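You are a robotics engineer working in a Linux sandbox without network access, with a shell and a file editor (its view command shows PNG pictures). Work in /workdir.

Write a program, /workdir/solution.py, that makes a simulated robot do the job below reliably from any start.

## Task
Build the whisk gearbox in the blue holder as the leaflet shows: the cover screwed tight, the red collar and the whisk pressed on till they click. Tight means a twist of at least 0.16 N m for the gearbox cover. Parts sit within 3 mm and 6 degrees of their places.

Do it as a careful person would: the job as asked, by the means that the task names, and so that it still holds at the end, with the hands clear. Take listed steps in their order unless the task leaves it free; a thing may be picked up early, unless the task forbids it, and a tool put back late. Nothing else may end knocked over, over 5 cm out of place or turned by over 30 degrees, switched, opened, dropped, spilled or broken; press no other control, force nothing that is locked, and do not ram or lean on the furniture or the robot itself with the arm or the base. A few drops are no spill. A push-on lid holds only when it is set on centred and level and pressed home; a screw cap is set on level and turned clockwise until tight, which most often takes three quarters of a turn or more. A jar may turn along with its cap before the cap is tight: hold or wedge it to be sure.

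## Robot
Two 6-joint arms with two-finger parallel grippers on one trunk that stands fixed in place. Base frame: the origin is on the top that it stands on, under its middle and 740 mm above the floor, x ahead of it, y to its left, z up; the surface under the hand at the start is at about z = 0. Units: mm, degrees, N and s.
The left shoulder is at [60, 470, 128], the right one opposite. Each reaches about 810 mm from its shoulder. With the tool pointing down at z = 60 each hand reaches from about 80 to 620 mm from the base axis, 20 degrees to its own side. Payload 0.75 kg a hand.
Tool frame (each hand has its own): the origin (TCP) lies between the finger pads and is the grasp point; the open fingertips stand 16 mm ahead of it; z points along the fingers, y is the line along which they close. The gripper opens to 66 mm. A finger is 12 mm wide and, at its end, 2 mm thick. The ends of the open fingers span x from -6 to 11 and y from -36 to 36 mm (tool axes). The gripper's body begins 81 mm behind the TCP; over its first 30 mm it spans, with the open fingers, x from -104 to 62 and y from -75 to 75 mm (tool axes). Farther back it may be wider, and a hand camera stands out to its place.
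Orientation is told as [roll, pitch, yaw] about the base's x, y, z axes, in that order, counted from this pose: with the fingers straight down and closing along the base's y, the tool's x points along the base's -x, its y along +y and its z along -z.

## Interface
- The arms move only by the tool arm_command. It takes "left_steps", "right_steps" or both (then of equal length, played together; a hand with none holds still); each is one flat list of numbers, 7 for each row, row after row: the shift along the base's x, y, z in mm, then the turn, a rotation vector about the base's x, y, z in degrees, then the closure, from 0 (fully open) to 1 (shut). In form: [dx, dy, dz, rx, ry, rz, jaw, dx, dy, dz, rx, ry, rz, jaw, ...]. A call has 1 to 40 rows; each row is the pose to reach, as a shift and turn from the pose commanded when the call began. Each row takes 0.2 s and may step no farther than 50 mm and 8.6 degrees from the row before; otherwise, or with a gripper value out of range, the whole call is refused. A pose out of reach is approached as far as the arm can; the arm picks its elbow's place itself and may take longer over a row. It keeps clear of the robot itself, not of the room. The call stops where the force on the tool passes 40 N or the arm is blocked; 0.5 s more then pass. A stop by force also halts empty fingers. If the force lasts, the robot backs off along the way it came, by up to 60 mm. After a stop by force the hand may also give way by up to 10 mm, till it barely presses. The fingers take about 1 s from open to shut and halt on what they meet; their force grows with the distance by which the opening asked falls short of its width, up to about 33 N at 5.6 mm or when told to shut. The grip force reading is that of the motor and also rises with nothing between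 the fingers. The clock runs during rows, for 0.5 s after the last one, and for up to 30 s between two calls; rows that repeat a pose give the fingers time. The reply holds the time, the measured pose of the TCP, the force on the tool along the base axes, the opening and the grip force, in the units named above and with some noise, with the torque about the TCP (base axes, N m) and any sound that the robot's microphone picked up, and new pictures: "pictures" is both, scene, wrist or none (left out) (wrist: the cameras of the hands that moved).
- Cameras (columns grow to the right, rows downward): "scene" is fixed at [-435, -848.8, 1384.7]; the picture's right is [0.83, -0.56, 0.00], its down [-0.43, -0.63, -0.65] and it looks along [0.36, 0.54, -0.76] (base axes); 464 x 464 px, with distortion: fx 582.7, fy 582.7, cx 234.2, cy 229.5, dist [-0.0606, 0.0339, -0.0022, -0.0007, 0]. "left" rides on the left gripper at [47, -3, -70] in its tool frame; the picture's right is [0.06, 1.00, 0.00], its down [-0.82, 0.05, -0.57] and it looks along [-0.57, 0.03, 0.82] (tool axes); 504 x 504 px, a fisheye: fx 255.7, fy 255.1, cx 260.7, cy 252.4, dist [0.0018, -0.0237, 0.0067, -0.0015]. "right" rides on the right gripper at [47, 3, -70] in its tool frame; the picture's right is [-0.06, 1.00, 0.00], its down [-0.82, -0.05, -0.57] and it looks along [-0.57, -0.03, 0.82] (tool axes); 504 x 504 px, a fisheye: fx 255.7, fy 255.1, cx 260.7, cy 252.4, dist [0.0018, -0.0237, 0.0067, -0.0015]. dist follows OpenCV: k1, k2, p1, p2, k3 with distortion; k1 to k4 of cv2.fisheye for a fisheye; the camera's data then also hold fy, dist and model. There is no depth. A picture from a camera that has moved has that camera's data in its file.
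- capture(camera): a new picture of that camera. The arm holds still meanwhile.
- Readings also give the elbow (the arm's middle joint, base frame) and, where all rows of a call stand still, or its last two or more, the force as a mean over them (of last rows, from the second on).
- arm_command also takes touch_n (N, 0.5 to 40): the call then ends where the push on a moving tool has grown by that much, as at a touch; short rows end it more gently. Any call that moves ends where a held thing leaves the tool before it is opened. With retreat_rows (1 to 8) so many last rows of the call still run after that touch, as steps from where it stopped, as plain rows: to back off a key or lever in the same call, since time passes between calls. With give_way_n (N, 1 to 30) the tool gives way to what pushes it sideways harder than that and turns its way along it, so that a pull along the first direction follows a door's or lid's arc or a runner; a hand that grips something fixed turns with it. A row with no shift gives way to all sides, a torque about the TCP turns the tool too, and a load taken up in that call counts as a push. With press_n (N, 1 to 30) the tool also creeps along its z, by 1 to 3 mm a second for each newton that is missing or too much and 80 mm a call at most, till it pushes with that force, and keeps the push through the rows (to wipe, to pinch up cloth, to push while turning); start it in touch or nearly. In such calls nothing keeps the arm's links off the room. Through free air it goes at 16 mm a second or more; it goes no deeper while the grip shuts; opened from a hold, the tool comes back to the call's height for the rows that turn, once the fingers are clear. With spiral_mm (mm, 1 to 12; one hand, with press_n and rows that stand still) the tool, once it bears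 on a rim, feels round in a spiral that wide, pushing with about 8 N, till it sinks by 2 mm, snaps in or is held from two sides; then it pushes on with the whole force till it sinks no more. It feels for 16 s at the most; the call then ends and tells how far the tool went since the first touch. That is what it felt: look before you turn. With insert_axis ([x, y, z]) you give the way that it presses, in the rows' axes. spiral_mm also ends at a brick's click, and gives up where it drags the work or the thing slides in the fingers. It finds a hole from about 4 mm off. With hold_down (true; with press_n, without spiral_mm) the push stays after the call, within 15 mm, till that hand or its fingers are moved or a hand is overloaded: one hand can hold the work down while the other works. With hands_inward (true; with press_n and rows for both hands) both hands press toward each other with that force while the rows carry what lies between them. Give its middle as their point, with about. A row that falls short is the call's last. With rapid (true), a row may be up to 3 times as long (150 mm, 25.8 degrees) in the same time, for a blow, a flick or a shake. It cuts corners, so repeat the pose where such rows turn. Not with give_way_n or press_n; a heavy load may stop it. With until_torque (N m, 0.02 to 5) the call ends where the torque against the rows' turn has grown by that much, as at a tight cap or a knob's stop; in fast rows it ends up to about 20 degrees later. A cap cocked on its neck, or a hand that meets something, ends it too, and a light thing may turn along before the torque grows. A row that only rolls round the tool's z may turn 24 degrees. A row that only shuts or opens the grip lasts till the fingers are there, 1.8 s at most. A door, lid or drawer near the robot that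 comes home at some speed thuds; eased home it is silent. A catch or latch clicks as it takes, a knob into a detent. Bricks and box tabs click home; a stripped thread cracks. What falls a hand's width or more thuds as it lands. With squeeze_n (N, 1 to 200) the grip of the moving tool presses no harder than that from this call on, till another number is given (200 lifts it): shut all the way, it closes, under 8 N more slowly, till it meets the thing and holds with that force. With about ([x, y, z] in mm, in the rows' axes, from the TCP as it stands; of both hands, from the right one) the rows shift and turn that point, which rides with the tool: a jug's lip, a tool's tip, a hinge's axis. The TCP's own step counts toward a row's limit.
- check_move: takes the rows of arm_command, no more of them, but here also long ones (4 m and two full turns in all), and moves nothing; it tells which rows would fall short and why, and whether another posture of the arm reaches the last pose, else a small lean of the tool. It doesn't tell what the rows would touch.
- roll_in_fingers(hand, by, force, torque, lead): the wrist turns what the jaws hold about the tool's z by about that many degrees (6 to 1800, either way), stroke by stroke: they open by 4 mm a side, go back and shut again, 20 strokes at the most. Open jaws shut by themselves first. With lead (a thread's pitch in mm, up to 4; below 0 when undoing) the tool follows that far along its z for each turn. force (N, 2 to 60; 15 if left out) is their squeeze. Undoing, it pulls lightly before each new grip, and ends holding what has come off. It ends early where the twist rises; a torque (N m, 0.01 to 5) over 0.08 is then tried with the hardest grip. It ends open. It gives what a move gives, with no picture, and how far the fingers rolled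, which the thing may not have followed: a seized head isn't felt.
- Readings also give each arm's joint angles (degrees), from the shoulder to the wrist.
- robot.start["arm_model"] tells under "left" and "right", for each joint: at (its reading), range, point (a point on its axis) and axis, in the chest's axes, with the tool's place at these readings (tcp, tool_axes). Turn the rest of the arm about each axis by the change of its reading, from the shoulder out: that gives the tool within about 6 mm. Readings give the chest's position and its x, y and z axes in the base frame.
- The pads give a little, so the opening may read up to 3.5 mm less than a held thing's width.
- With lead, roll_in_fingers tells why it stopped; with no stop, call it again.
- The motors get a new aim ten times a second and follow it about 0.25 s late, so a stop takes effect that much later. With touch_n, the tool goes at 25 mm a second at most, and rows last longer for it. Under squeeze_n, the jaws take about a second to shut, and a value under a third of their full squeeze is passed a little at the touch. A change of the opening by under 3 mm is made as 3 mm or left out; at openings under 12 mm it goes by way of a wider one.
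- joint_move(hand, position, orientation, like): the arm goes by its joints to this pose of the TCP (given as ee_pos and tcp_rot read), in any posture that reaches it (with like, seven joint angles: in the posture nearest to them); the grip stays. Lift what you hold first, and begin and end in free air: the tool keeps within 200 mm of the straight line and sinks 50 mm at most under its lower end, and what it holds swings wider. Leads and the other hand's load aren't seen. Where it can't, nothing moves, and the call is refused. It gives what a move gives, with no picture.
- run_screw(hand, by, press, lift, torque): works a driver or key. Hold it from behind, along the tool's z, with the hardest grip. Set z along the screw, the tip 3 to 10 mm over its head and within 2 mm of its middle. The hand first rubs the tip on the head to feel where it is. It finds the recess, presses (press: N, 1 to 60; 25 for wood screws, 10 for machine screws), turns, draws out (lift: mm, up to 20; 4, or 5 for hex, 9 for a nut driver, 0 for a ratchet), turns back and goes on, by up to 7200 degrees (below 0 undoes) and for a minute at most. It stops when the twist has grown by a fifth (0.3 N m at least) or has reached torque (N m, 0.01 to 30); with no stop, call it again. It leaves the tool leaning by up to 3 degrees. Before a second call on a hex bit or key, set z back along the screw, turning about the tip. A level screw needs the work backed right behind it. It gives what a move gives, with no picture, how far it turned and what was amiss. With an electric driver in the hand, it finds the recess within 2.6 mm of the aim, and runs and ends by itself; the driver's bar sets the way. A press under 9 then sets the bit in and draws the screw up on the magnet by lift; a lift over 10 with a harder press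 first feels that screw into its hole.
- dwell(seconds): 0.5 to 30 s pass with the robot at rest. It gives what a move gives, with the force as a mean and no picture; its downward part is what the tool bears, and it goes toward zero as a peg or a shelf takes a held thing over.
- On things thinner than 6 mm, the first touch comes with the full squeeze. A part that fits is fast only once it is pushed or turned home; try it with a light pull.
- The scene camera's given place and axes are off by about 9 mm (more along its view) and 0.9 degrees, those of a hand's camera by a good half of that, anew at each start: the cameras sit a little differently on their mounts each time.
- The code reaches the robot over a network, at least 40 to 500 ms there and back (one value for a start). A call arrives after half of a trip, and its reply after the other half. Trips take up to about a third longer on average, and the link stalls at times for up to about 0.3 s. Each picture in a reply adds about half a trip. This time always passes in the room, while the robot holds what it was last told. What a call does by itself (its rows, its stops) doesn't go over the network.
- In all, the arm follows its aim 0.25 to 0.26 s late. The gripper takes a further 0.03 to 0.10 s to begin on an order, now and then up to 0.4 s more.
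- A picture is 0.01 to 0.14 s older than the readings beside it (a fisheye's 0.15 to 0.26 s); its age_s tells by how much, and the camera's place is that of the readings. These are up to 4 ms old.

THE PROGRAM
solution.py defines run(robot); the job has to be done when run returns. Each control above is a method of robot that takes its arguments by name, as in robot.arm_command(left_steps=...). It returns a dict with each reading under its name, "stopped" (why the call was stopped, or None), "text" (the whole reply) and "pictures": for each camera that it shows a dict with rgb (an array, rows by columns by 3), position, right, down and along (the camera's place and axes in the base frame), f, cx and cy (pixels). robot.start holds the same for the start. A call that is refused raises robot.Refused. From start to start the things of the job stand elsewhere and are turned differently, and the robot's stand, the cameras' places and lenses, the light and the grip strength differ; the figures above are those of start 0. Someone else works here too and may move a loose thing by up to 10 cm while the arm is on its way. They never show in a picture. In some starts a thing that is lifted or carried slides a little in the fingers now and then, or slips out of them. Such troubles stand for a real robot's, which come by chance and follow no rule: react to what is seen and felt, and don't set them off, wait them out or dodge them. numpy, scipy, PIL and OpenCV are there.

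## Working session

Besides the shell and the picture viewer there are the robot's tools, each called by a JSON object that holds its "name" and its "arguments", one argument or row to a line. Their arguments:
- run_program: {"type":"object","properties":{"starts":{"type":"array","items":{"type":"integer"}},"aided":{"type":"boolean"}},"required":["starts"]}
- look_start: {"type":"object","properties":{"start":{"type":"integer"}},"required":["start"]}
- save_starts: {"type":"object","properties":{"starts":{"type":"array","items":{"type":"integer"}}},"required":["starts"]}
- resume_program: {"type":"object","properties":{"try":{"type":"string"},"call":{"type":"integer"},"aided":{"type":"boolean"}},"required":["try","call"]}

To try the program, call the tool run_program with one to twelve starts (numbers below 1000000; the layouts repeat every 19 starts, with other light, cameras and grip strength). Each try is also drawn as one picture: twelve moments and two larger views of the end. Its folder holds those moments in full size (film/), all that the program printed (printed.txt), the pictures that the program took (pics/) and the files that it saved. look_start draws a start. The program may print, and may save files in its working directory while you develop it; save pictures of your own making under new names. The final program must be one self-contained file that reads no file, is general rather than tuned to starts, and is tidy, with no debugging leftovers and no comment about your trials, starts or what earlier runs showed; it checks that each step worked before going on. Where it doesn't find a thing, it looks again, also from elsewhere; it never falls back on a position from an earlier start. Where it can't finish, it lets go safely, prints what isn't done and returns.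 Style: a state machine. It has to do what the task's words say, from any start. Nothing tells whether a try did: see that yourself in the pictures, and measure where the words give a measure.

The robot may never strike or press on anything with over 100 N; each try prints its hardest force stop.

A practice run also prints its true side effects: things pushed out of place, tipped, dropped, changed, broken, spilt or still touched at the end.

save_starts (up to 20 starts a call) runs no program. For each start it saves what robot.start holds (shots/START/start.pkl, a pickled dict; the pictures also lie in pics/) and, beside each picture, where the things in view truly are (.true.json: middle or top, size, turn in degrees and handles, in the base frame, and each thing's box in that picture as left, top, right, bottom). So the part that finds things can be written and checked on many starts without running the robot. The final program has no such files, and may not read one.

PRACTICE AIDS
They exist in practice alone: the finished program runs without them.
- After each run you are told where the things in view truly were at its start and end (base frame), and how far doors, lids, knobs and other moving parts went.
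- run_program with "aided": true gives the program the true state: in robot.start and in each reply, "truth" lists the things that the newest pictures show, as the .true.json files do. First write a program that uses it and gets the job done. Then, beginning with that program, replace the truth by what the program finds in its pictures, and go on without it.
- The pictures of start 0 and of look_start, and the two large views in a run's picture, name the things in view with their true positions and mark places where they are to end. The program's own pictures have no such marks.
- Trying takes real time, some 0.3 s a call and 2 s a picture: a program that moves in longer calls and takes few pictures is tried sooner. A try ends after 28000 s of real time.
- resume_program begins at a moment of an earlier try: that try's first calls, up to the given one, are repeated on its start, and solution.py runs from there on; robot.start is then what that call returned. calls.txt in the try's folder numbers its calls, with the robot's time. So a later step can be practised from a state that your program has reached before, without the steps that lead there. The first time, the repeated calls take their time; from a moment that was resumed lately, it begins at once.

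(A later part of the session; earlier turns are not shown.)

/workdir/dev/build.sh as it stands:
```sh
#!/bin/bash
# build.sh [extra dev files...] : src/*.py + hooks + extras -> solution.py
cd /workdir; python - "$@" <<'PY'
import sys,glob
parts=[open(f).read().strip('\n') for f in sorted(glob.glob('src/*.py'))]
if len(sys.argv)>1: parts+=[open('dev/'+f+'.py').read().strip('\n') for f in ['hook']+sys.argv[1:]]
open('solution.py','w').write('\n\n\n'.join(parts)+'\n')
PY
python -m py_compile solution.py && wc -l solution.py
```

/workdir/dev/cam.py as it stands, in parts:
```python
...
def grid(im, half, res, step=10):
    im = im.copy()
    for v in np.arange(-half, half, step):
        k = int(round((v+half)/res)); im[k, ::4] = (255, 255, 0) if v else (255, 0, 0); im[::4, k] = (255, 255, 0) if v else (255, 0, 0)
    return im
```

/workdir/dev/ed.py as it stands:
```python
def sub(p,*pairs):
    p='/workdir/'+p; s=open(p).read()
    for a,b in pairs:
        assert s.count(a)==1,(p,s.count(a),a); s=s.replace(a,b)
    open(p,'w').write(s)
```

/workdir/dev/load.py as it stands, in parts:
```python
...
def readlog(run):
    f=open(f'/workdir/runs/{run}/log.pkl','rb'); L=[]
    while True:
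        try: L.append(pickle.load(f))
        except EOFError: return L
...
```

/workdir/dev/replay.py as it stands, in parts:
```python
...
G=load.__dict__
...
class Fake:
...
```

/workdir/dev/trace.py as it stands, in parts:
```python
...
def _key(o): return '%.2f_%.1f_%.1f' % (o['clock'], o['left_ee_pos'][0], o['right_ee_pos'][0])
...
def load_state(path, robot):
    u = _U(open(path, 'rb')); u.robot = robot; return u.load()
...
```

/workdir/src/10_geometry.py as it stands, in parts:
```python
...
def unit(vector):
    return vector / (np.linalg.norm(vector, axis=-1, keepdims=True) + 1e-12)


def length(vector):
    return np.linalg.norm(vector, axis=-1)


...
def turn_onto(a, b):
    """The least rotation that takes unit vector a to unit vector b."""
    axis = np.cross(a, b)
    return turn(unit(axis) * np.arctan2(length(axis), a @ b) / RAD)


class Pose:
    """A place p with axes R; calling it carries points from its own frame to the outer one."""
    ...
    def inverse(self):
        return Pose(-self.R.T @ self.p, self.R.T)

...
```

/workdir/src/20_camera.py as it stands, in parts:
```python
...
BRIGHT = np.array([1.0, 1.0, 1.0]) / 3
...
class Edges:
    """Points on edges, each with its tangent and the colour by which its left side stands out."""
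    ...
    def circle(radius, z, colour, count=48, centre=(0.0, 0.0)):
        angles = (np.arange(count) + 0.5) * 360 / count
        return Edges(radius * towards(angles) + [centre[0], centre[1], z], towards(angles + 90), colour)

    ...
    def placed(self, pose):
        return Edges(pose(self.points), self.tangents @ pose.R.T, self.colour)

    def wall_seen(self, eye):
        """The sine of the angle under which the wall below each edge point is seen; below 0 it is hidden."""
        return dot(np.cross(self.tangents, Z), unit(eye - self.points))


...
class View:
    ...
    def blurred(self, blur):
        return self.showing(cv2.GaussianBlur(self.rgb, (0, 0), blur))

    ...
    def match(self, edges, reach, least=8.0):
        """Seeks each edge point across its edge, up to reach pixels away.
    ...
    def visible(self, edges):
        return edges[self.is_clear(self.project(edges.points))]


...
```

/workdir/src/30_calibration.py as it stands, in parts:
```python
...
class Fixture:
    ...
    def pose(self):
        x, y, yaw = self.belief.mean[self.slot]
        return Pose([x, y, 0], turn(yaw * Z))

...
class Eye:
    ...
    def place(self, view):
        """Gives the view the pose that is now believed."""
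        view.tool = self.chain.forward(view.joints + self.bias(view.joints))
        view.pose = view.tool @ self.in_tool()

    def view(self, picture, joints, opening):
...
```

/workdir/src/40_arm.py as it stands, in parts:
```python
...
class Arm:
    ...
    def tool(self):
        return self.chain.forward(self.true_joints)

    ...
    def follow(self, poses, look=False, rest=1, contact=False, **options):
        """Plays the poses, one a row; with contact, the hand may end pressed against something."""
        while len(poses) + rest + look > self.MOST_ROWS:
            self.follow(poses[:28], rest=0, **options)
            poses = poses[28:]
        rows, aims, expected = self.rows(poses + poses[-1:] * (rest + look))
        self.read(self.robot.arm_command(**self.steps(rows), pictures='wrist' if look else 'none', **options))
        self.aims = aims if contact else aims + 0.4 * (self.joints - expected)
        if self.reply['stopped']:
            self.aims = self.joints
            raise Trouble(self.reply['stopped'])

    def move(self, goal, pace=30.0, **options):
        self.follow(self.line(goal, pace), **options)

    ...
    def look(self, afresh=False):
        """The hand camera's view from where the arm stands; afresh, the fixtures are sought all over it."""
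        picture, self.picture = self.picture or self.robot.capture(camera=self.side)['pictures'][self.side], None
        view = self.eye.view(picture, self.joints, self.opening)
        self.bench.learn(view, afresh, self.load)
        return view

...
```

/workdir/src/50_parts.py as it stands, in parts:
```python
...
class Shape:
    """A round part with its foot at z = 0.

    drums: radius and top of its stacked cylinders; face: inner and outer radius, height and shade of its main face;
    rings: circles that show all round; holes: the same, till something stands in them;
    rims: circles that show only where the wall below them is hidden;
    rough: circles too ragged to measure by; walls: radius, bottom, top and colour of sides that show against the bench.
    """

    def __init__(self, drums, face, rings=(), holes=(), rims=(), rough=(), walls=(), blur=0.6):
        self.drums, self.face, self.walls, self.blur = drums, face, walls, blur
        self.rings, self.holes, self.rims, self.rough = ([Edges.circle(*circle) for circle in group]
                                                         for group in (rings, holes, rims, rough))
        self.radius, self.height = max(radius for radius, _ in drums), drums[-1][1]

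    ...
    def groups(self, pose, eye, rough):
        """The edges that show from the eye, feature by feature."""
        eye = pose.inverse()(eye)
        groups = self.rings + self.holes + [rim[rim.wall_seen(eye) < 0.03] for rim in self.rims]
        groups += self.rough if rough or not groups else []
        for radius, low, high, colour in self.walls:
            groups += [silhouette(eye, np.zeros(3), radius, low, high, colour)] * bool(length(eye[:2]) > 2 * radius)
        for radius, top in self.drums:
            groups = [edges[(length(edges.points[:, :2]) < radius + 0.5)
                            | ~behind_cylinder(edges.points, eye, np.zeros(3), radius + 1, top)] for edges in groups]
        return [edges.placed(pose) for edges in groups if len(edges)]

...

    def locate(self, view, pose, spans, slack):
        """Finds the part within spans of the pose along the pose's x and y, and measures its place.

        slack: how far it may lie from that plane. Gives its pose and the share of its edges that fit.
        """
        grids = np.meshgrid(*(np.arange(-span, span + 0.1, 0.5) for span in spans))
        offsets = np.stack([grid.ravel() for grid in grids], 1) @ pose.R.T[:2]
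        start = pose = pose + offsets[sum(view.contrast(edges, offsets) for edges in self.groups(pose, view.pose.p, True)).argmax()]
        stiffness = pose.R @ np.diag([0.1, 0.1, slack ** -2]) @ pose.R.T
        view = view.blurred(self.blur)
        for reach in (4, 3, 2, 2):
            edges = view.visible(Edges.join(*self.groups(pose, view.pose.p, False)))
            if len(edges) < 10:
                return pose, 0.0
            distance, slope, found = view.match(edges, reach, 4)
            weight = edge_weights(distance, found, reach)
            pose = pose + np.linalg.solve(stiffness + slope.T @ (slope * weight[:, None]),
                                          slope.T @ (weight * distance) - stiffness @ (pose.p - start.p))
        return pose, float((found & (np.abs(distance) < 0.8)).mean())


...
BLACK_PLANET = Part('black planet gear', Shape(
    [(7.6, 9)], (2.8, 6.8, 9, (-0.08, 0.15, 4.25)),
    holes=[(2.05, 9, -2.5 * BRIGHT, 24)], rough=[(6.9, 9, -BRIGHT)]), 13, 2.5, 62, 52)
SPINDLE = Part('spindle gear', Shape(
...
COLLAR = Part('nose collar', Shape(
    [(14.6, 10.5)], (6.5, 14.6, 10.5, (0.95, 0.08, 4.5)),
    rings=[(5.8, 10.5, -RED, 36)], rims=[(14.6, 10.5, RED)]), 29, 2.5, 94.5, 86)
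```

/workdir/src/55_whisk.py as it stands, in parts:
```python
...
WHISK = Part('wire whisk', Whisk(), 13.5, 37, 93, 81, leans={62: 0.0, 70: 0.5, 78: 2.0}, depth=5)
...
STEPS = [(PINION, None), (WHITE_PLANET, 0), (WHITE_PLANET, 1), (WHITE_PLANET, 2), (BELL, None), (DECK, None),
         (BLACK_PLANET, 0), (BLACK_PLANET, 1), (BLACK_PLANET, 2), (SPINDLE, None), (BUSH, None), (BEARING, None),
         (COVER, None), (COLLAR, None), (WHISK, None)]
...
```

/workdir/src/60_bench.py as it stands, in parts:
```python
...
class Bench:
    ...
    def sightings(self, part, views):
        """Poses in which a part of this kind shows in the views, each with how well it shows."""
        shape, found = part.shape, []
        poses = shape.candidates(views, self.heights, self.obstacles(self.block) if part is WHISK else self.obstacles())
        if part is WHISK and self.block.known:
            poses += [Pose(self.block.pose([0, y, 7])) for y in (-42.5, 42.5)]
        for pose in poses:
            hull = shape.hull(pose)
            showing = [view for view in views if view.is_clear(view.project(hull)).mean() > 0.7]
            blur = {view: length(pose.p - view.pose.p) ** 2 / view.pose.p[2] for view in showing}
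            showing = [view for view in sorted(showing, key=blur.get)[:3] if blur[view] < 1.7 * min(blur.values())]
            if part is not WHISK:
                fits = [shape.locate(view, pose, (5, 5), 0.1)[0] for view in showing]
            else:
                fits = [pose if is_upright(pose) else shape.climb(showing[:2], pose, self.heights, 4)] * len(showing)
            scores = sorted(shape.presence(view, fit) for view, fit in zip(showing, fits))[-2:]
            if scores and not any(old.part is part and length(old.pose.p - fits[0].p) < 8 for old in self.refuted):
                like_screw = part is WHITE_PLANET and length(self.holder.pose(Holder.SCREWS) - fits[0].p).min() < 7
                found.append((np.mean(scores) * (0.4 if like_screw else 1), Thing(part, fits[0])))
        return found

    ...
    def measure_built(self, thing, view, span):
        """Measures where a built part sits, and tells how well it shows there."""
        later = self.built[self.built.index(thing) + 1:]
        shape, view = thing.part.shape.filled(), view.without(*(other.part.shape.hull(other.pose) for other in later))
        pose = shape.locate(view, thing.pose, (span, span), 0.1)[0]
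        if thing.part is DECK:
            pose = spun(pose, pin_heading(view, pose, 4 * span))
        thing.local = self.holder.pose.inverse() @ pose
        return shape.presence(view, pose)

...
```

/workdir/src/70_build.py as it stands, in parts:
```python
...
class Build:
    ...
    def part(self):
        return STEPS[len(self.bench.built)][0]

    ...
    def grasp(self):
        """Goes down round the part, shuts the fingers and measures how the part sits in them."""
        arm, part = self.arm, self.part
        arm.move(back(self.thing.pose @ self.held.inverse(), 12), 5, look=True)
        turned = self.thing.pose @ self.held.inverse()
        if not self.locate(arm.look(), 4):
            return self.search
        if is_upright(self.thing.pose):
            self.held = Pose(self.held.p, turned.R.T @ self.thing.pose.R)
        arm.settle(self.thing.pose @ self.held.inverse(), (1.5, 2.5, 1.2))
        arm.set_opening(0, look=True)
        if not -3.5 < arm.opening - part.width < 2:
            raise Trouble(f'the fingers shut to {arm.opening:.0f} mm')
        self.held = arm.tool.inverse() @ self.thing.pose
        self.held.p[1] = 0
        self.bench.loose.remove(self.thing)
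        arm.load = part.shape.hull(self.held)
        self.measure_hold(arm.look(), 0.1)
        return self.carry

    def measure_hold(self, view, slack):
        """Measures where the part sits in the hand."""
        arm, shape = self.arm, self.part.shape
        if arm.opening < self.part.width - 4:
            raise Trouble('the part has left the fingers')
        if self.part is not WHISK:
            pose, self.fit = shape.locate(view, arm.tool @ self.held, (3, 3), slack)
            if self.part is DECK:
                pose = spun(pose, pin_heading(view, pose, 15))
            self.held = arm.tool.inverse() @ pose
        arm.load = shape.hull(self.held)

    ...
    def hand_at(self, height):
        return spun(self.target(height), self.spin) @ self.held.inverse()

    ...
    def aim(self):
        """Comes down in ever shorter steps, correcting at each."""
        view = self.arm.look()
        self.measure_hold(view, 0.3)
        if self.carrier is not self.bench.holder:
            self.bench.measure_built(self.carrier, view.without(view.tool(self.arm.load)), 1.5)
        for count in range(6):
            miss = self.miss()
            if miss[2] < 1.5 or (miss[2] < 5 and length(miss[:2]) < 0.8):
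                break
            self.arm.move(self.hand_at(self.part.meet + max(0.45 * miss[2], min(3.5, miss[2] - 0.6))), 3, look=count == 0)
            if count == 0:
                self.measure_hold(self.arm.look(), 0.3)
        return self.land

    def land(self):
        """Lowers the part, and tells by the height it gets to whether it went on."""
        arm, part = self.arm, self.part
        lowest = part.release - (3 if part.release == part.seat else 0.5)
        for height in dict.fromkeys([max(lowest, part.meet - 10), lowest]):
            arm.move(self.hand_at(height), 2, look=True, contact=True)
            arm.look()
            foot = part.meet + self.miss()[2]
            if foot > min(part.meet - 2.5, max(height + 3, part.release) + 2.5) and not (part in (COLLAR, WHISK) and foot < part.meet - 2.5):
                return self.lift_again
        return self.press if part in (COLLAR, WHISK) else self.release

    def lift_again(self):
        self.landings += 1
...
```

View /workdir/v/a.png

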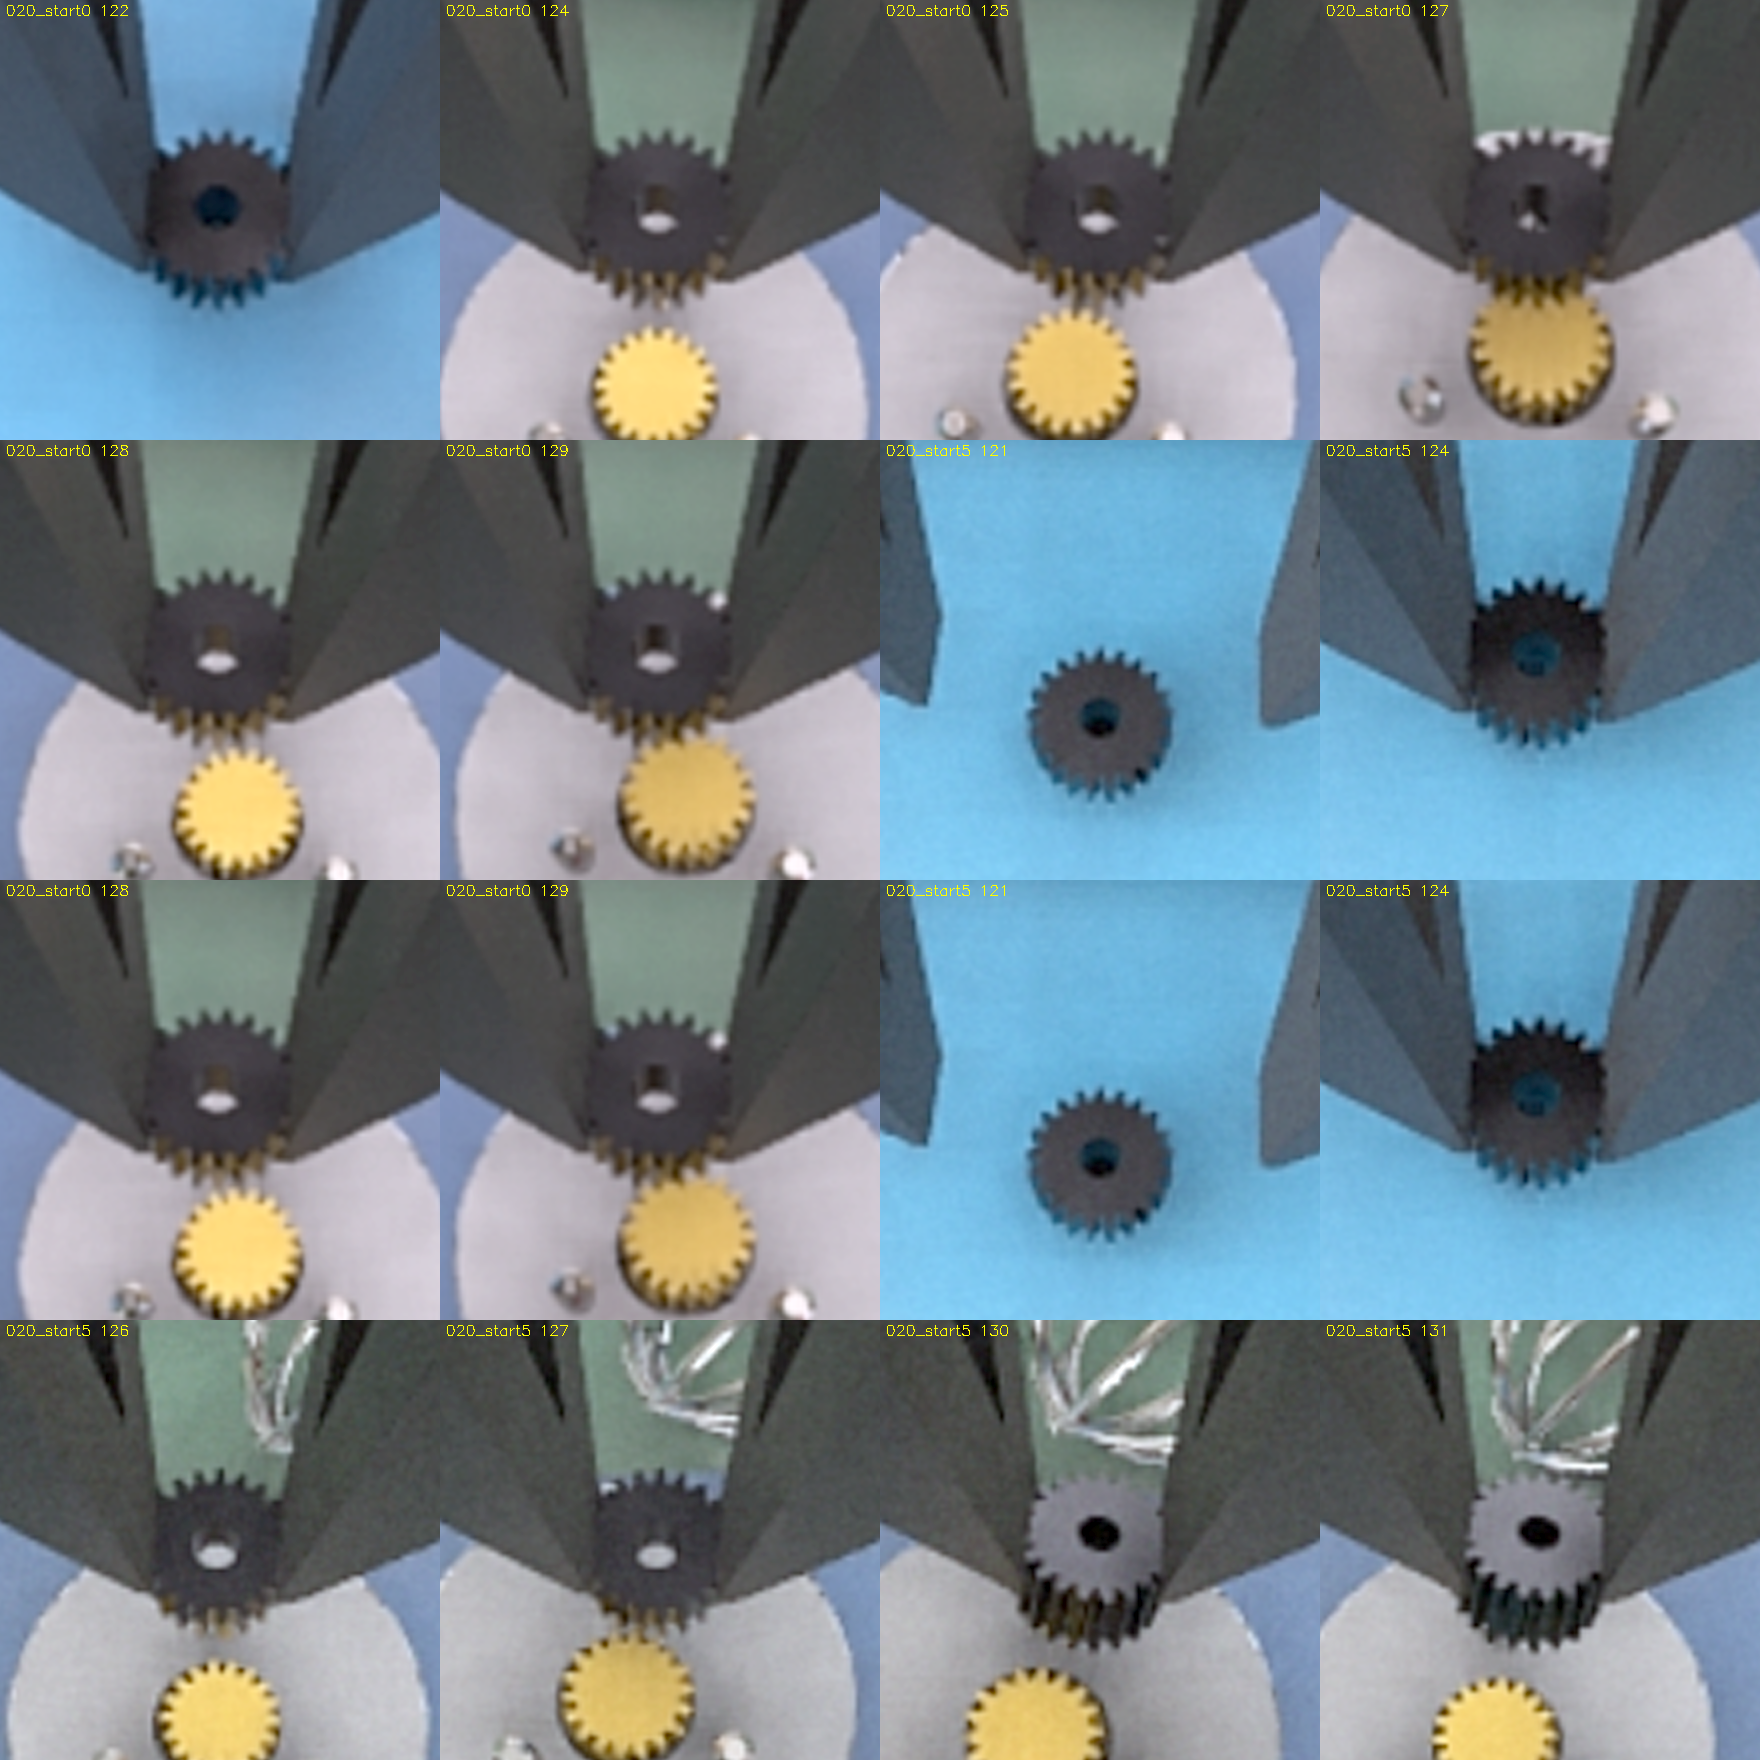

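```bash
cd /workdir; python - <<'E'
import sys; sys.path.insert(0,'dev')
from ed import sub
sub('src/50_parts.py',
("""    rims: circles that show only where the wall below them is hidden;
""","""    rims: circles that show only where the wall below them is hidden; feet: the same, where the wall above them shows;
"""),
("rims=(), rough=(), walls=(), blur=0.6):","rims=(), feet=(), rough=(), walls=(), blur=0.6):"),
("""        self.rings, self.holes, self.rims, self.rough = ([Edges.circle(*circle) for circle in group]
                                                         for group in (rings, holes, rims, rough))""",
"""        self.rings, self.holes, self.rims, self.feet, self.rough = ([Edges.circle(*circle) for circle in group]
                                                                    for group in (rings, holes, rims, feet, rough))"""),
("""        groups += self.rough if rough""","""        groups += [foot[foot.wall_seen(eye) > 0.03] for foot in self.feet]
        groups += self.rough if rough"""),
)
E
cat > /tmp/a.py <<'E'
import sys; sys.path.insert(0,'/workdir/dev')
from replay import *
import glob,re
# collect views from logs without depending on the planner: (view, held at grasp)
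def collect(run,part):
    L=readlog(run); out=[]
    ns=sorted(int(re.findall(r'state_(\d+)',f)[0]) for f in glob.glob(f'/workdir/runs/{run}/state_*.pkl'))
    R=Fake(L)
    for n in ns:
        name,b=G['load_state'](f'/workdir/runs/{run}/state_{n}.pkl',R)
        if len(b.bench.built)>=len(STEPS) or b.part is not part or name not in('carry','aim','lift_again','release'): continue
        a=b.arm; pic=(L[n][2].get('pictures') or {}).get(a.side)
        if pic is None: continue
        v=a.eye.view(pic,a.joints,a.opening); out.append((run,n,name,v,b.held))
    return out
S=[]
for run in ('020_start0','020_start5','017_start0'):
    try: S+=collect(run,BLACK_PLANET)
    except Exception as e: print(run,e)
def prof(v,pose,E,blur):
    vb=v.blurred(blur); E=v.visible(E); d,s,f=vb.match(E,5,6)
    ax=pose.R[:,0]; k=s@ax; ok=f&(np.abs(k)>0.6*np.abs(k).max()) if len(k) else f
    return (np.median(d[ok]/k[ok]) if ok.sum()>2 else np.nan), ok.sum()
ref=None
for run,n,name,v,held in S:
    if name=='carry': ref=Pose(held.p*[1,0,1],held.R)
    z=ref.R[:,2]; x=unit(np.cross(Y,z)); x*=np.sign(x[0]); pose=v.tool@Pose(ref.p,np.array([x,np.cross(z,x),z]).T)
    eye=pose.inverse()(v.pose.p)
    top=Edges.circle(6.9,9,-BRIGHT,72); foot=Edges.circle(7.2,0,-BRIGHT,72); hole=Edges.circle(2.05,9,-2.5*BRIGHT,24)
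    print(run,n,name,'far',np.round(prof(v,pose,top[top.wall_seen(eye)<0].placed(pose),1.8),2).tolist(),'near',np.round(prof(v,pose,foot[foot.wall_seen(eye)>0].placed(pose),1.8),2).tolist(),'hole',np.round(prof(v,pose,hole.placed(pose),.6),2).tolist())
E
python /tmp/a.py
```

```text
020_start0 122 carry far [0.11, 14.0] near [-0.16, 17.0] hole [0.0, 16.0]
020_start0 124 aim far [0.06, 14.0] near [-0.33, 17.0] hole [-0.7, 16.0]
020_start0 127 lift_again far [0.42, 14.0] near [-0.31, 17.0] hole [-0.21, 16.0]
020_start0 128 aim far [-0.04, 14.0] near [-0.29, 17.0] hole [-1.37, 15.0]
020_start0 132 lift_again far [0.16, 14.0] near [-0.41, 17.0] hole [-0.8, 16.0]
020_start0 133 aim far [-0.01, 14.0] near [-0.51, 17.0] hole [-0.77, 16.0]
020_start0 136 lift_again far [0.02, 14.0] near [-0.33, 17.0] hole [-0.77, 16.0]
020_start0 137 aim far [-0.07, 14.0] near [-0.48, 17.0] hole [-0.74, 16.0]
020_start0 140 lift_again far [0.01, 14.0] near [-0.31, 17.0] hole [-0.77, 16.0]
020_start0 141 aim far [-0.04, 14.0] near [-0.44, 17.0] hole [-0.75, 16.0]
020_start0 145 lift_again far [-0.21, 14.0] near [-0.17, 17.0] hole [-0.86, 16.0]
020_start0 146 aim far [-0.22, 14.0] near [-0.3, 17.0] hole [-0.79, 16.0]
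020_start0 149 lift_again far [0.15, 14.0] near [-0.16, 17.0] hole [-0.28, 16.0]
020_start5 124 carry far [-0.2, 14.0] near [-0.49, 17.0] hole [-0.01, 12.0]
020_start5 126 aim far [1.06, 14.0] near [-0.21, 17.0] hole [-1.14, 15.0]
020_start5 130 lift_again far [-1.85, 6.0] near [1.54, 18.0] hole [-0.23, 16.0]
020_start5 131 aim far [-0.16, 11.0] near [1.69, 17.0] hole [-0.38, 16.0]
020_start5 135 lift_again far [nan, 0.0] near [1.73, 16.0] hole [-0.69, 16.0]
020_start5 136 aim far [nan, 0.0] near [1.62, 17.0] hole [-0.69, 16.0]
020_start5 143 lift_again far [-0.34, 15.0] near [0.17, 18.0] hole [1.51, 14.0]
020_start5 144 aim far [-0.35, 15.0] near [-0.09, 18.0] hole [-1.06, 16.0]
020_start5 147 release far [nan, 0.0] near [0.4, 18.0] hole [-1.94, 16.0]
020_start5 155 carry far [0.03, 16.0] near [-0.12, 20.0] hole [0.01, 16.0]
020_start5 157 aim far [-0.06, 16.0] near [-0.36, 20.0] hole [0.04, 16.0]
020_start5 164 lift_again far [-0.7, 16.0] near [0.01, 20.0] hole [-0.41, 16.0]
020_start5 165 aim far [0.27, 8.0] near [-0.03, 20.0] hole [-0.4, 16.0]
020_start5 167 lift_again far [0.47, 11.0] near [0.06, 20.0] hole [-0.48, 16.0]
020_start5 168 aim far [0.05, 16.0] near [-0.27, 20.0] hole [-0.5, 16.0]
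020_start5 171 lift_again far [-0.13, 15.0] near [0.05, 20.0] hole [-0.5, 16.0]
020_start5 172 aim far [0.3, 16.0] near [-0.17, 20.0] hole [-0.43, 16.0]
020_start5 176 release far [-1.69, 8.0] near [0.8, 5.0] hole [-0.51, 16.0]
017_start0 116 carry far [-0.1, 17.0] near [-0.24, 17.0] hole [0.02, 16.0]
017_start0 118 aim far [nan, 0.0] near [-0.42, 16.0] hole [-0.15, 16.0]
017_start0 125 release far [0.17, 16.0] near [-2.28, 4.0] hole [-0.93, 15.0]
017_start0 133 carry far [0.05, 15.0] near [-0.17, 18.0] hole [0.0, 16.0]
017_start0 135 aim far [-0.03, 15.0] near [-0.38, 16.0] hole [0.05, 16.0]
017_start0 138 lift_again far [0.17, 15.0] near [-0.22, 18.0] hole [-0.18, 16.0]
017_start0 139 aim far [-0.09, 15.0] near [-0.24, 16.0] hole [-0.17, 16.0]
017_start0 144 lift_again far [0.16, 15.0] near [-0.33, 18.0] hole [-0.37, 16.0]
017_start0 145 aim far [-0.1, 15.0] near [-0.41, 16.0] hole [-0.35, 16.0]
017_start0 148 lift_again far [0.24, 15.0] near [-0.15, 18.0] hole [-0.31, 16.0]
017_start0 149 aim far [-0.04, 15.0] near [-0.49, 17.0] hole [-0.38, 16.0]
017_start0 153 lift_again far [0.24, 15.0] near [-0.08, 18.0] hole [-0.41, 16.0]
017_start0 154 aim far [-0.08, 15.0] near [0.12, 15.0] hole [-0.41, 16.0]
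017_start0 157 lift_again far [0.19, 15.0] near [-0.14, 18.0] hole [-0.43, 16.0]
017_start0 158 aim far [-0.02, 15.0] near [1.56, 16.0] hole [-0.44, 16.0]
017_start0 161 lift_again far [0.21, 15.0] near [-0.15, 18.0] hole [-0.44, 16.0]
```

```bash
cd /workdir; python - <<'E'
import sys; sys.path.insert(0,'dev')
from ed import sub
sub('src/50_parts.py',
('''    def locate(self, view, pose, spans, slack):
        """Finds the part within spans of the pose along the pose's x and y, and measures its place.

        slack: how far it may lie from that plane. Gives its pose and the share of its edges that fit.
        """
        grids = np.meshgrid(*(np.arange(-span, span + 0.1, 0.5) for span in spans))
        offsets = np.stack([grid.ravel() for grid in grids], 1) @ pose.R.T[:2]
''','''    def locate(self, view, pose, spans, axes=np.eye(3)):
        """Finds the part near the pose, within the spans along the axes; the third is measured but not searched.

        Gives its pose and the share of its edges that fit.
        """
        grids = np.meshgrid(*(0.5 * np.arange(-int(2 * span), int(2 * span) + 1) for span in spans[:2]))
        offsets = np.stack([grid.ravel() for grid in grids], 1) @ axes.T[:2]
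'''),
("stiffness = pose.R @ np.diag([0.1, 0.1, slack ** -2]) @ pose.R.T","stiffness = axes @ np.diag(np.minimum(spans, 3.0) ** -2) @ axes.T"),
("holes=[(2.05, 9, -2.5 * BRIGHT, 24)], rough=[(6.9, 9, -BRIGHT)]), 13, 2.5, 62, 52)",
 "rims=[(6.9, 9, -BRIGHT)], feet=[(6.9, 0, -BRIGHT)], blur=1.8), 13, 2.5, 62, 52)"),
)
sub('src/60_bench.py',
("shape.locate(view, pose, (5, 5), 0.1)[0]","shape.locate(view, pose, (5, 5, 0.1))[0]"),
("shape.locate(view, thing.pose, (span, span), 0.1)[0]","shape.locate(view, thing.pose, (span, span, 0.1))[0]"))
sub('src/70_build.py',
("shape.locate(view, thing.pose, (span, span), 0.1)[0]","shape.locate(view, thing.pose, (span, span, 0.1))[0]"),
("""            pose, self.fit = shape.locate(view, arm.tool @ self.held, (3, 3), slack)
""","""            axes = arm.tool.R @ turn_onto(Z, self.held.R[:, 2])
            pose, self.fit = shape.locate(view, arm.tool @ (self.held + -self.held.p[1] * Y), (4, 0.2, slack), axes)
"""),
("        self.held.p[1] = 0\n",""),
("""        for count in range(6):
            miss = self.miss()
            if miss[2] < 1.5 or (miss[2] < 5 and length(miss[:2]) < 0.8):
                break
            self.arm.move(self.hand_at(self.part.meet + max(0.45 * miss[2], min(3.5, miss[2] - 0.6))), 3, look=count == 0)
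            if count == 0:
                self.measure_hold(self.arm.look(), 0.3)
        return self.land
""","""        for count in range(10):
            aside, above = length(self.miss()[:2]), self.miss()[2]
            if above < 5.5 and aside < 0.7 + 0.05 * count:
                return self.land
            above = max(0.45 * above, min(3.5, above - 0.6)) if above > 2 else 7
            self.arm.move(self.hand_at(self.part.meet + above), 3, look=count == 0)
            if count == 0:
                self.measure_hold(self.arm.look(), 0.3)
            if self.miss()[2] > above + 4:
                break
        return self.lift_again
"""),
("""            if foot > min(part.meet - 2.5, max(height + 3, part.release) + 2.5) and not (part in (COLLAR, WHISK) and foot < part.meet - 2.5):
                return self.lift_again
""","""            if foot > min(part.meet - 2.5, max(height + 3, part.release) + 2.5) and not (part in (COLLAR, WHISK) and foot < part.meet - 2.5):
                return self.lift_again
            if length(self.miss()[:2]) > 3:
                return self.lift_again
"""),
)
sub('src/40_arm.py',("aims + 0.4 * (self.joints - expected)","aims + np.clip(0.4 * (self.joints - expected), -0.25, 0.25)"))
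E
cat > dev/t_hold.py <<'E'
import sys; sys.path.insert(0,'/workdir/dev')
from replay import *
import glob,re
def states(run):
    L=readlog(run); R=Fake(L)
    for n in sorted(int(re.findall(r'state_(\d+)',f)[0]) for f in glob.glob(f'/workdir/runs/{run}/state_*.pkl')):
        name,b=G['load_state'](f'/workdir/runs/{run}/state_{n}.pkl',R); yield n,name,b,L
if __name__=='__main__':
  for run in sys.argv[2:]:
    for n,name,b,L in states(run):
        if len(b.bench.built)>=len(STEPS) or sys.argv[1] not in b.part.name or name not in('carry','aim','lift_again','release'): continue
        a=b.arm; pic=(L[n][2].get('pictures') or {}).get(a.side)
        if pic is None: continue
        v=a.eye.view(pic,a.joints,a.opening)
        if name=='carry': ref=b.held
        b.held=ref; b.measure_hold(v,0.3); print(run,n,name,np.round(b.held.p-ref.p*[1,0,1],2).tolist(),round(b.fit,2))
E
python dev/t_hold.py black 020_start0 020_start5 017_start0 | awk '{printf "%s | ", $0; if (NR%2==0) print ""}'
```

```text
020_start0 122 carry [0.16, 0.0, -0.05] 1.0 | 020_start0 124 aim [-0.0, 0.06, 0.05] 0.91 | 
020_start0 127 lift_again [0.06, 0.03, 0.21] 0.77 | 020_start0 128 aim [-0.06, -0.08, 0.0] 0.86 | 
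020_start0 132 lift_again [-0.02, 0.12, 0.17] 0.77 | 020_start0 133 aim [-0.12, -0.05, 0.09] 0.71 | 
020_start0 136 lift_again [-0.01, 0.03, 0.03] 0.95 | 020_start0 137 aim [-0.12, -0.02, 0.05] 0.76 | 
020_start0 140 lift_again [0.04, 0.02, -0.04] 0.91 | 020_start0 141 aim [-0.17, 0.03, 0.09] 0.67 | 
020_start0 145 lift_again [0.01, -0.03, -0.21] 0.86 | 020_start0 146 aim [-0.11, 0.09, -0.15] 0.95 | 
020_start0 149 lift_again [0.17, 0.2, 0.02] 1.0 | 020_start5 124 carry [-0.13, 0.08, -0.13] 1.0 | 
020_start5 126 aim [0.45, 0.08, 0.4] 0.41 | 020_start5 130 lift_again [1.85, -0.08, 0.38] 0.46 | 
020_start5 131 aim [2.22, 0.14, 0.43] 0.28 | 020_start5 135 lift_again [2.19, 0.15, 0.42] 0.48 | 
020_start5 136 aim [1.93, -0.03, 0.38] 0.52 | 020_start5 143 lift_again [-0.19, -0.07, -0.22] 0.55 | 
020_start5 144 aim [0.02, 0.0, -0.31] 0.64 | 020_start5 147 release [0.71, 0.13, 0.14] 0.52 | 
020_start5 155 carry [0.26, -0.02, -0.31] 1.0 | 020_start5 157 aim [-0.04, 0.02, -0.01] 0.92 | 
020_start5 164 lift_again [0.27, 0.03, -0.4] 0.5 | 020_start5 165 aim [0.26, 0.05, -0.03] 0.61 | 
020_start5 167 lift_again [0.47, -0.17, -0.14] 0.52 | 020_start5 168 aim [0.01, -0.06, 0.06] 0.87 | 
020_start5 171 lift_again [0.15, 0.0, -0.18] 0.61 | 020_start5 172 aim [0.14, -0.0, 0.03] 0.96 | 
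020_start5 176 release [4.61, -0.39, -0.9] 0.2 | 017_start0 116 carry [0.09, 0.12, -0.16] 1.0 | 
017_start0 118 aim [-0.05, -0.01, -0.06] 0.52 | 017_start0 125 release [-0.03, -0.52, 0.17] 0.45 | 
017_start0 133 carry [0.22, 0.0, -0.21] 1.0 | 017_start0 135 aim [-0.05, 0.05, 0.02] 0.91 | 
017_start0 138 lift_again [0.1, -0.04, -0.0] 0.91 | 017_start0 139 aim [0.03, -0.09, -0.09] 0.91 | 
017_start0 144 lift_again [0.01, -0.04, 0.05] 0.86 | 017_start0 145 aim [-0.1, 0.0, 0.04] 0.82 | 
017_start0 148 lift_again [0.14, 0.01, 0.04] 0.86 | 017_start0 149 aim [-0.11, 0.13, 0.1] 0.91 | 
017_start0 153 lift_again [0.18, 0.07, 0.0] 0.86 | 017_start0 154 aim [-0.04, 0.09, 0.0] 0.68 | 
017_start0 157 lift_again [0.18, 0.03, -0.02] 0.86 | 017_start0 158 aim [-0.13, 0.12, 0.09] 0.64 | 
017_start0 161 lift_again [0.2, 0.02, -0.04] 0.86 | 
```

```bash
cd /workdir
dev/build.sh trace y1; ls runs | tail -5; sed -n '120,126p' runs/020_start0/calls.txt | cut -c1-150
```

```text
1657 solution.py
019_start17
020_start0
020_start16
020_start17
020_start5
120 296.9 s arm_command
121 298.7 s arm_command
122 300.3 s arm_command
123 300.9 s check_move
124 304.7 s arm_command
125 306.7 s arm_command
126 308.3 s arm_command
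```

{"name": "resume_program", "arguments": {
  "try": "020_start0",
  "call": 124,
  "aided": true
}}

```text
start 0: the program crashed; ended at 305 s after 0 calls; force stops 0; side effects: gb steel2 is still touched; picture: runs/021_start0/film.png
truly, at the start (base frame, mm): brass pinion middle [438.0, 190.0, 9.0], turned 21.0 degrees; yellow bell gear middle [124.0, -207.0, 17.0], turned -64.0 degrees; pin deck middle [168.0, -297.0, 17.0], turned -64.0 degrees; spindle gear middle [210.0, -165.0, 24.0], turned -64.0 degrees; brass bush middle [348.0, 318.0, 9.0], turned -83.0 degrees; spindle bearing middle [356.0, 253.0, 8.0], turned -83.0 degrees; white planet gear middle [225.0, 304.0, 9.0], turned -83.0 degrees; black planet gear middle [287.0, 311.0, 9.0], turned -83.0 degrees; white planet gear middle [233.0, 239.0, 9.0], turned -83.0 degrees; black planet gear middle [294.0, 246.0, 9.0], turned -83.0 degrees; white planet gear middle [240.0, 174.0, 9.0], turned -83.0 degrees; black planet gear middle [302.0, 182.0, 9.0], turned -83.0 degrees; gearbox cover middle [254.0, -255.0, 38.0], turned -64.0 degrees; nose collar middle [363.0, 189.0, 9.0], turned -83.0 degrees; wire whisk middle [388.0, -29.0, 23.0], turned -51.0 degrees; blue gear tray middle [294.0, 246.0, 8.0], turned -83.0 degrees
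truly, at the end (base frame, mm): yellow bell gear middle [250.0, 10.0, 49.0], turned -50.0 degrees; pin deck middle [249.0, 10.0, 49.0], turned -90.0 degrees; spindle gear middle [210.0, -165.0, 24.0], turned -64.0 degrees; brass bush middle [348.0, 318.0, 9.0], turned -83.0 degrees; spindle bearing middle [356.0, 253.0, 8.0], turned -83.0 degrees; black planet gear middle [287.0, 311.0, 9.0], turned -83.0 degrees; black planet gear middle [294.0, 246.0, 9.0], turned -83.0 degrees; black planet gear middle [262.0, 10.0, 82.0], turned -90.0 degrees; gearbox cover middle [254.0, -255.0, 38.0], turned -64.0 degrees; nose collar middle [363.0, 189.0, 9.0], turned -83.0 degrees; wire whisk middle [388.0, -29.0, 23.0], turned -51.0 degrees; gear base middle [250.0, 11.0, 26.0], turned -90.0 degrees; whisk block middle [364.0, 13.0, 9.0], turned -98.0 degrees; white gear tray middle [187.0, -232.0, 8.0], turned -64.0 degrees; blue gear tray middle [294.0, 246.0, 8.0], turned -83.0 degrees; leaflet middle [603.0, 83.0, 133.0], turned -95.0 degrees
Traceback (most recent call last):
  File "solution.py", line 1617, in run
    name, b = load_state(f'/tmp/states/{_key(robot.start)}.pkl', robot); state = getattr(b, name)
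              ~~~~~~~~~~^^^^^^^^^^^^^^^^^^^^^^^^^^^^^^^^^^^^^^^^^^^^^^^
  File "solution.py", line 1592, in load_state
    u = _U(open(path, 'rb')); u.robot = robot; return u.load()
           ~~~~^^^^^^^^^^^^
FileNotFoundError: [Errno 2] No such file or directory: '/tmp/states/304.70_278.4_229.5.pkl'
```

```bash
cd /workdir; ls /tmp/states 2>/dev/null | wc -l; ls /tmp/states | tail -3; ls /tmp/states | grep '^304'; ls runs/020_start0 | grep state | tr '\n' ' '; du -sh runs; df -h /workdir | tail -1
```

```text
255
97.20_246.9_239.0.pkl
97.40_23.6_241.8.pkl
98.50_233.8_351.9.pkl
304.70_278.5_229.6.pkl
state_100.pkl state_102.pkl state_105.pkl state_107.pkl state_110.pkl state_112.pkl state_115.pkl state_119.pkl state_122.pkl state_124.pkl state_126.pkl state_127.pkl state_128.pkl state_131.pkl state_132.pkl state_133.pkl state_135.pkl state_136.pkl state_137.pkl state_139.pkl state_140.pkl state_141.pkl state_144.pkl state_145.pkl state_146.pkl state_148.pkl state_149.pkl state_20.pkl state_24.pkl state_27.pkl state_29.pkl state_33.pkl state_34.pkl state_37.pkl state_39.pkl state_44.pkl state_46.pkl state_49.pkl state_51.pkl state_54.pkl state_56.pkl state_59.pkl state_61.pkl state_63.pkl state_65.pkl state_68.pkl state_70.pkl state_74.pkl state_76.pkl state_79.pkl state_81.pkl state_84.pkl state_88.pkl state_91.pkl state_93.pkl state_95.pkl state_97.pkl 1.4G	runs
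/dev/vda        252G  3.8G   78G   5% /
```

```bash
cd /workdir; python - <<'E'
import sys; sys.path.insert(0,'dev')
from ed import sub
sub('dev/trace.py',
("name, b = load_state(f'/tmp/states/{_key(robot.start)}.pkl', robot)",
 "name, b = load_state(min(glob.glob('/tmp/states/*.pkl'), key=lambda f: np.abs((np.array(os.path.basename(f)[:-4].split('_'), float) - np.array(_key(robot.start).split('_'), float)) * [10, 1, 1]).sum()), robot)"))
E
dev/build.sh trace y1
```

```text
1657 solution.py
```

{"name": "resume_program", "arguments": {
  "try": "020_start0",
  "call": 124,
  "aided": true
}}

```text
start 0: the program ran to its end; ended at 509 s after 96 calls; force stops 0; side effects: gb cover is still touched; picture: runs/022_start0/film.png
truly, at the start (base frame, mm): brass pinion middle [438.0, 190.0, 9.0], turned 21.0 degrees; yellow bell gear middle [124.0, -207.0, 17.0], turned -64.0 degrees; pin deck middle [168.0, -297.0, 17.0], turned -64.0 degrees; spindle gear middle [210.0, -165.0, 24.0], turned -64.0 degrees; brass bush middle [348.0, 318.0, 9.0], turned -83.0 degrees; spindle bearing middle [356.0, 253.0, 8.0], turned -83.0 degrees; white planet gear middle [225.0, 304.0, 9.0], turned -83.0 degrees; black planet gear middle [287.0, 311.0, 9.0], turned -83.0 degrees; white planet gear middle [233.0, 239.0, 9.0], turned -83.0 degrees; black planet gear middle [294.0, 246.0, 9.0], turned -83.0 degrees; white planet gear middle [240.0, 174.0, 9.0], turned -83.0 degrees; black planet gear middle [302.0, 182.0, 9.0], turned -83.0 degrees; gearbox cover middle [254.0, -255.0, 38.0], turned -64.0 degrees; nose collar middle [363.0, 189.0, 9.0], turned -83.0 degrees; wire whisk middle [388.0, -29.0, 23.0], turned -51.0 degrees; blue gear tray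 middle [294.0, 246.0, 8.0], turned -83.0 degrees
truly, at the end (base frame, mm): pin deck middle [250.0, 11.0, 49.0], turned -90.0 degrees; spindle gear middle [252.0, 11.0, 73.0], turned -79.0 degrees; spindle bearing middle [252.0, 11.0, 79.0], turned -144.0 degrees; gearbox cover middle [254.0, -255.0, 38.0], turned -64.0 degrees; nose collar middle [363.0, 189.0, 9.0], turned -83.0 degrees; wire whisk middle [388.0, -29.0, 23.0], turned -51.0 degrees; white gear tray middle [187.0, -232.0, 8.0], turned -64.0 degrees; blue gear tray middle [294.0, 246.0, 8.0], turned -83.0 degrees; gear base middle [250.0, 10.0, 26.0], turned -90.0 degrees; whisk block middle [364.0, 13.0, 9.0], turned -98.0 degrees; leaflet middle [603.0, 83.0, 133.0], turned -95.0 degrees
trouble: the fingers shut to 29 mm
```

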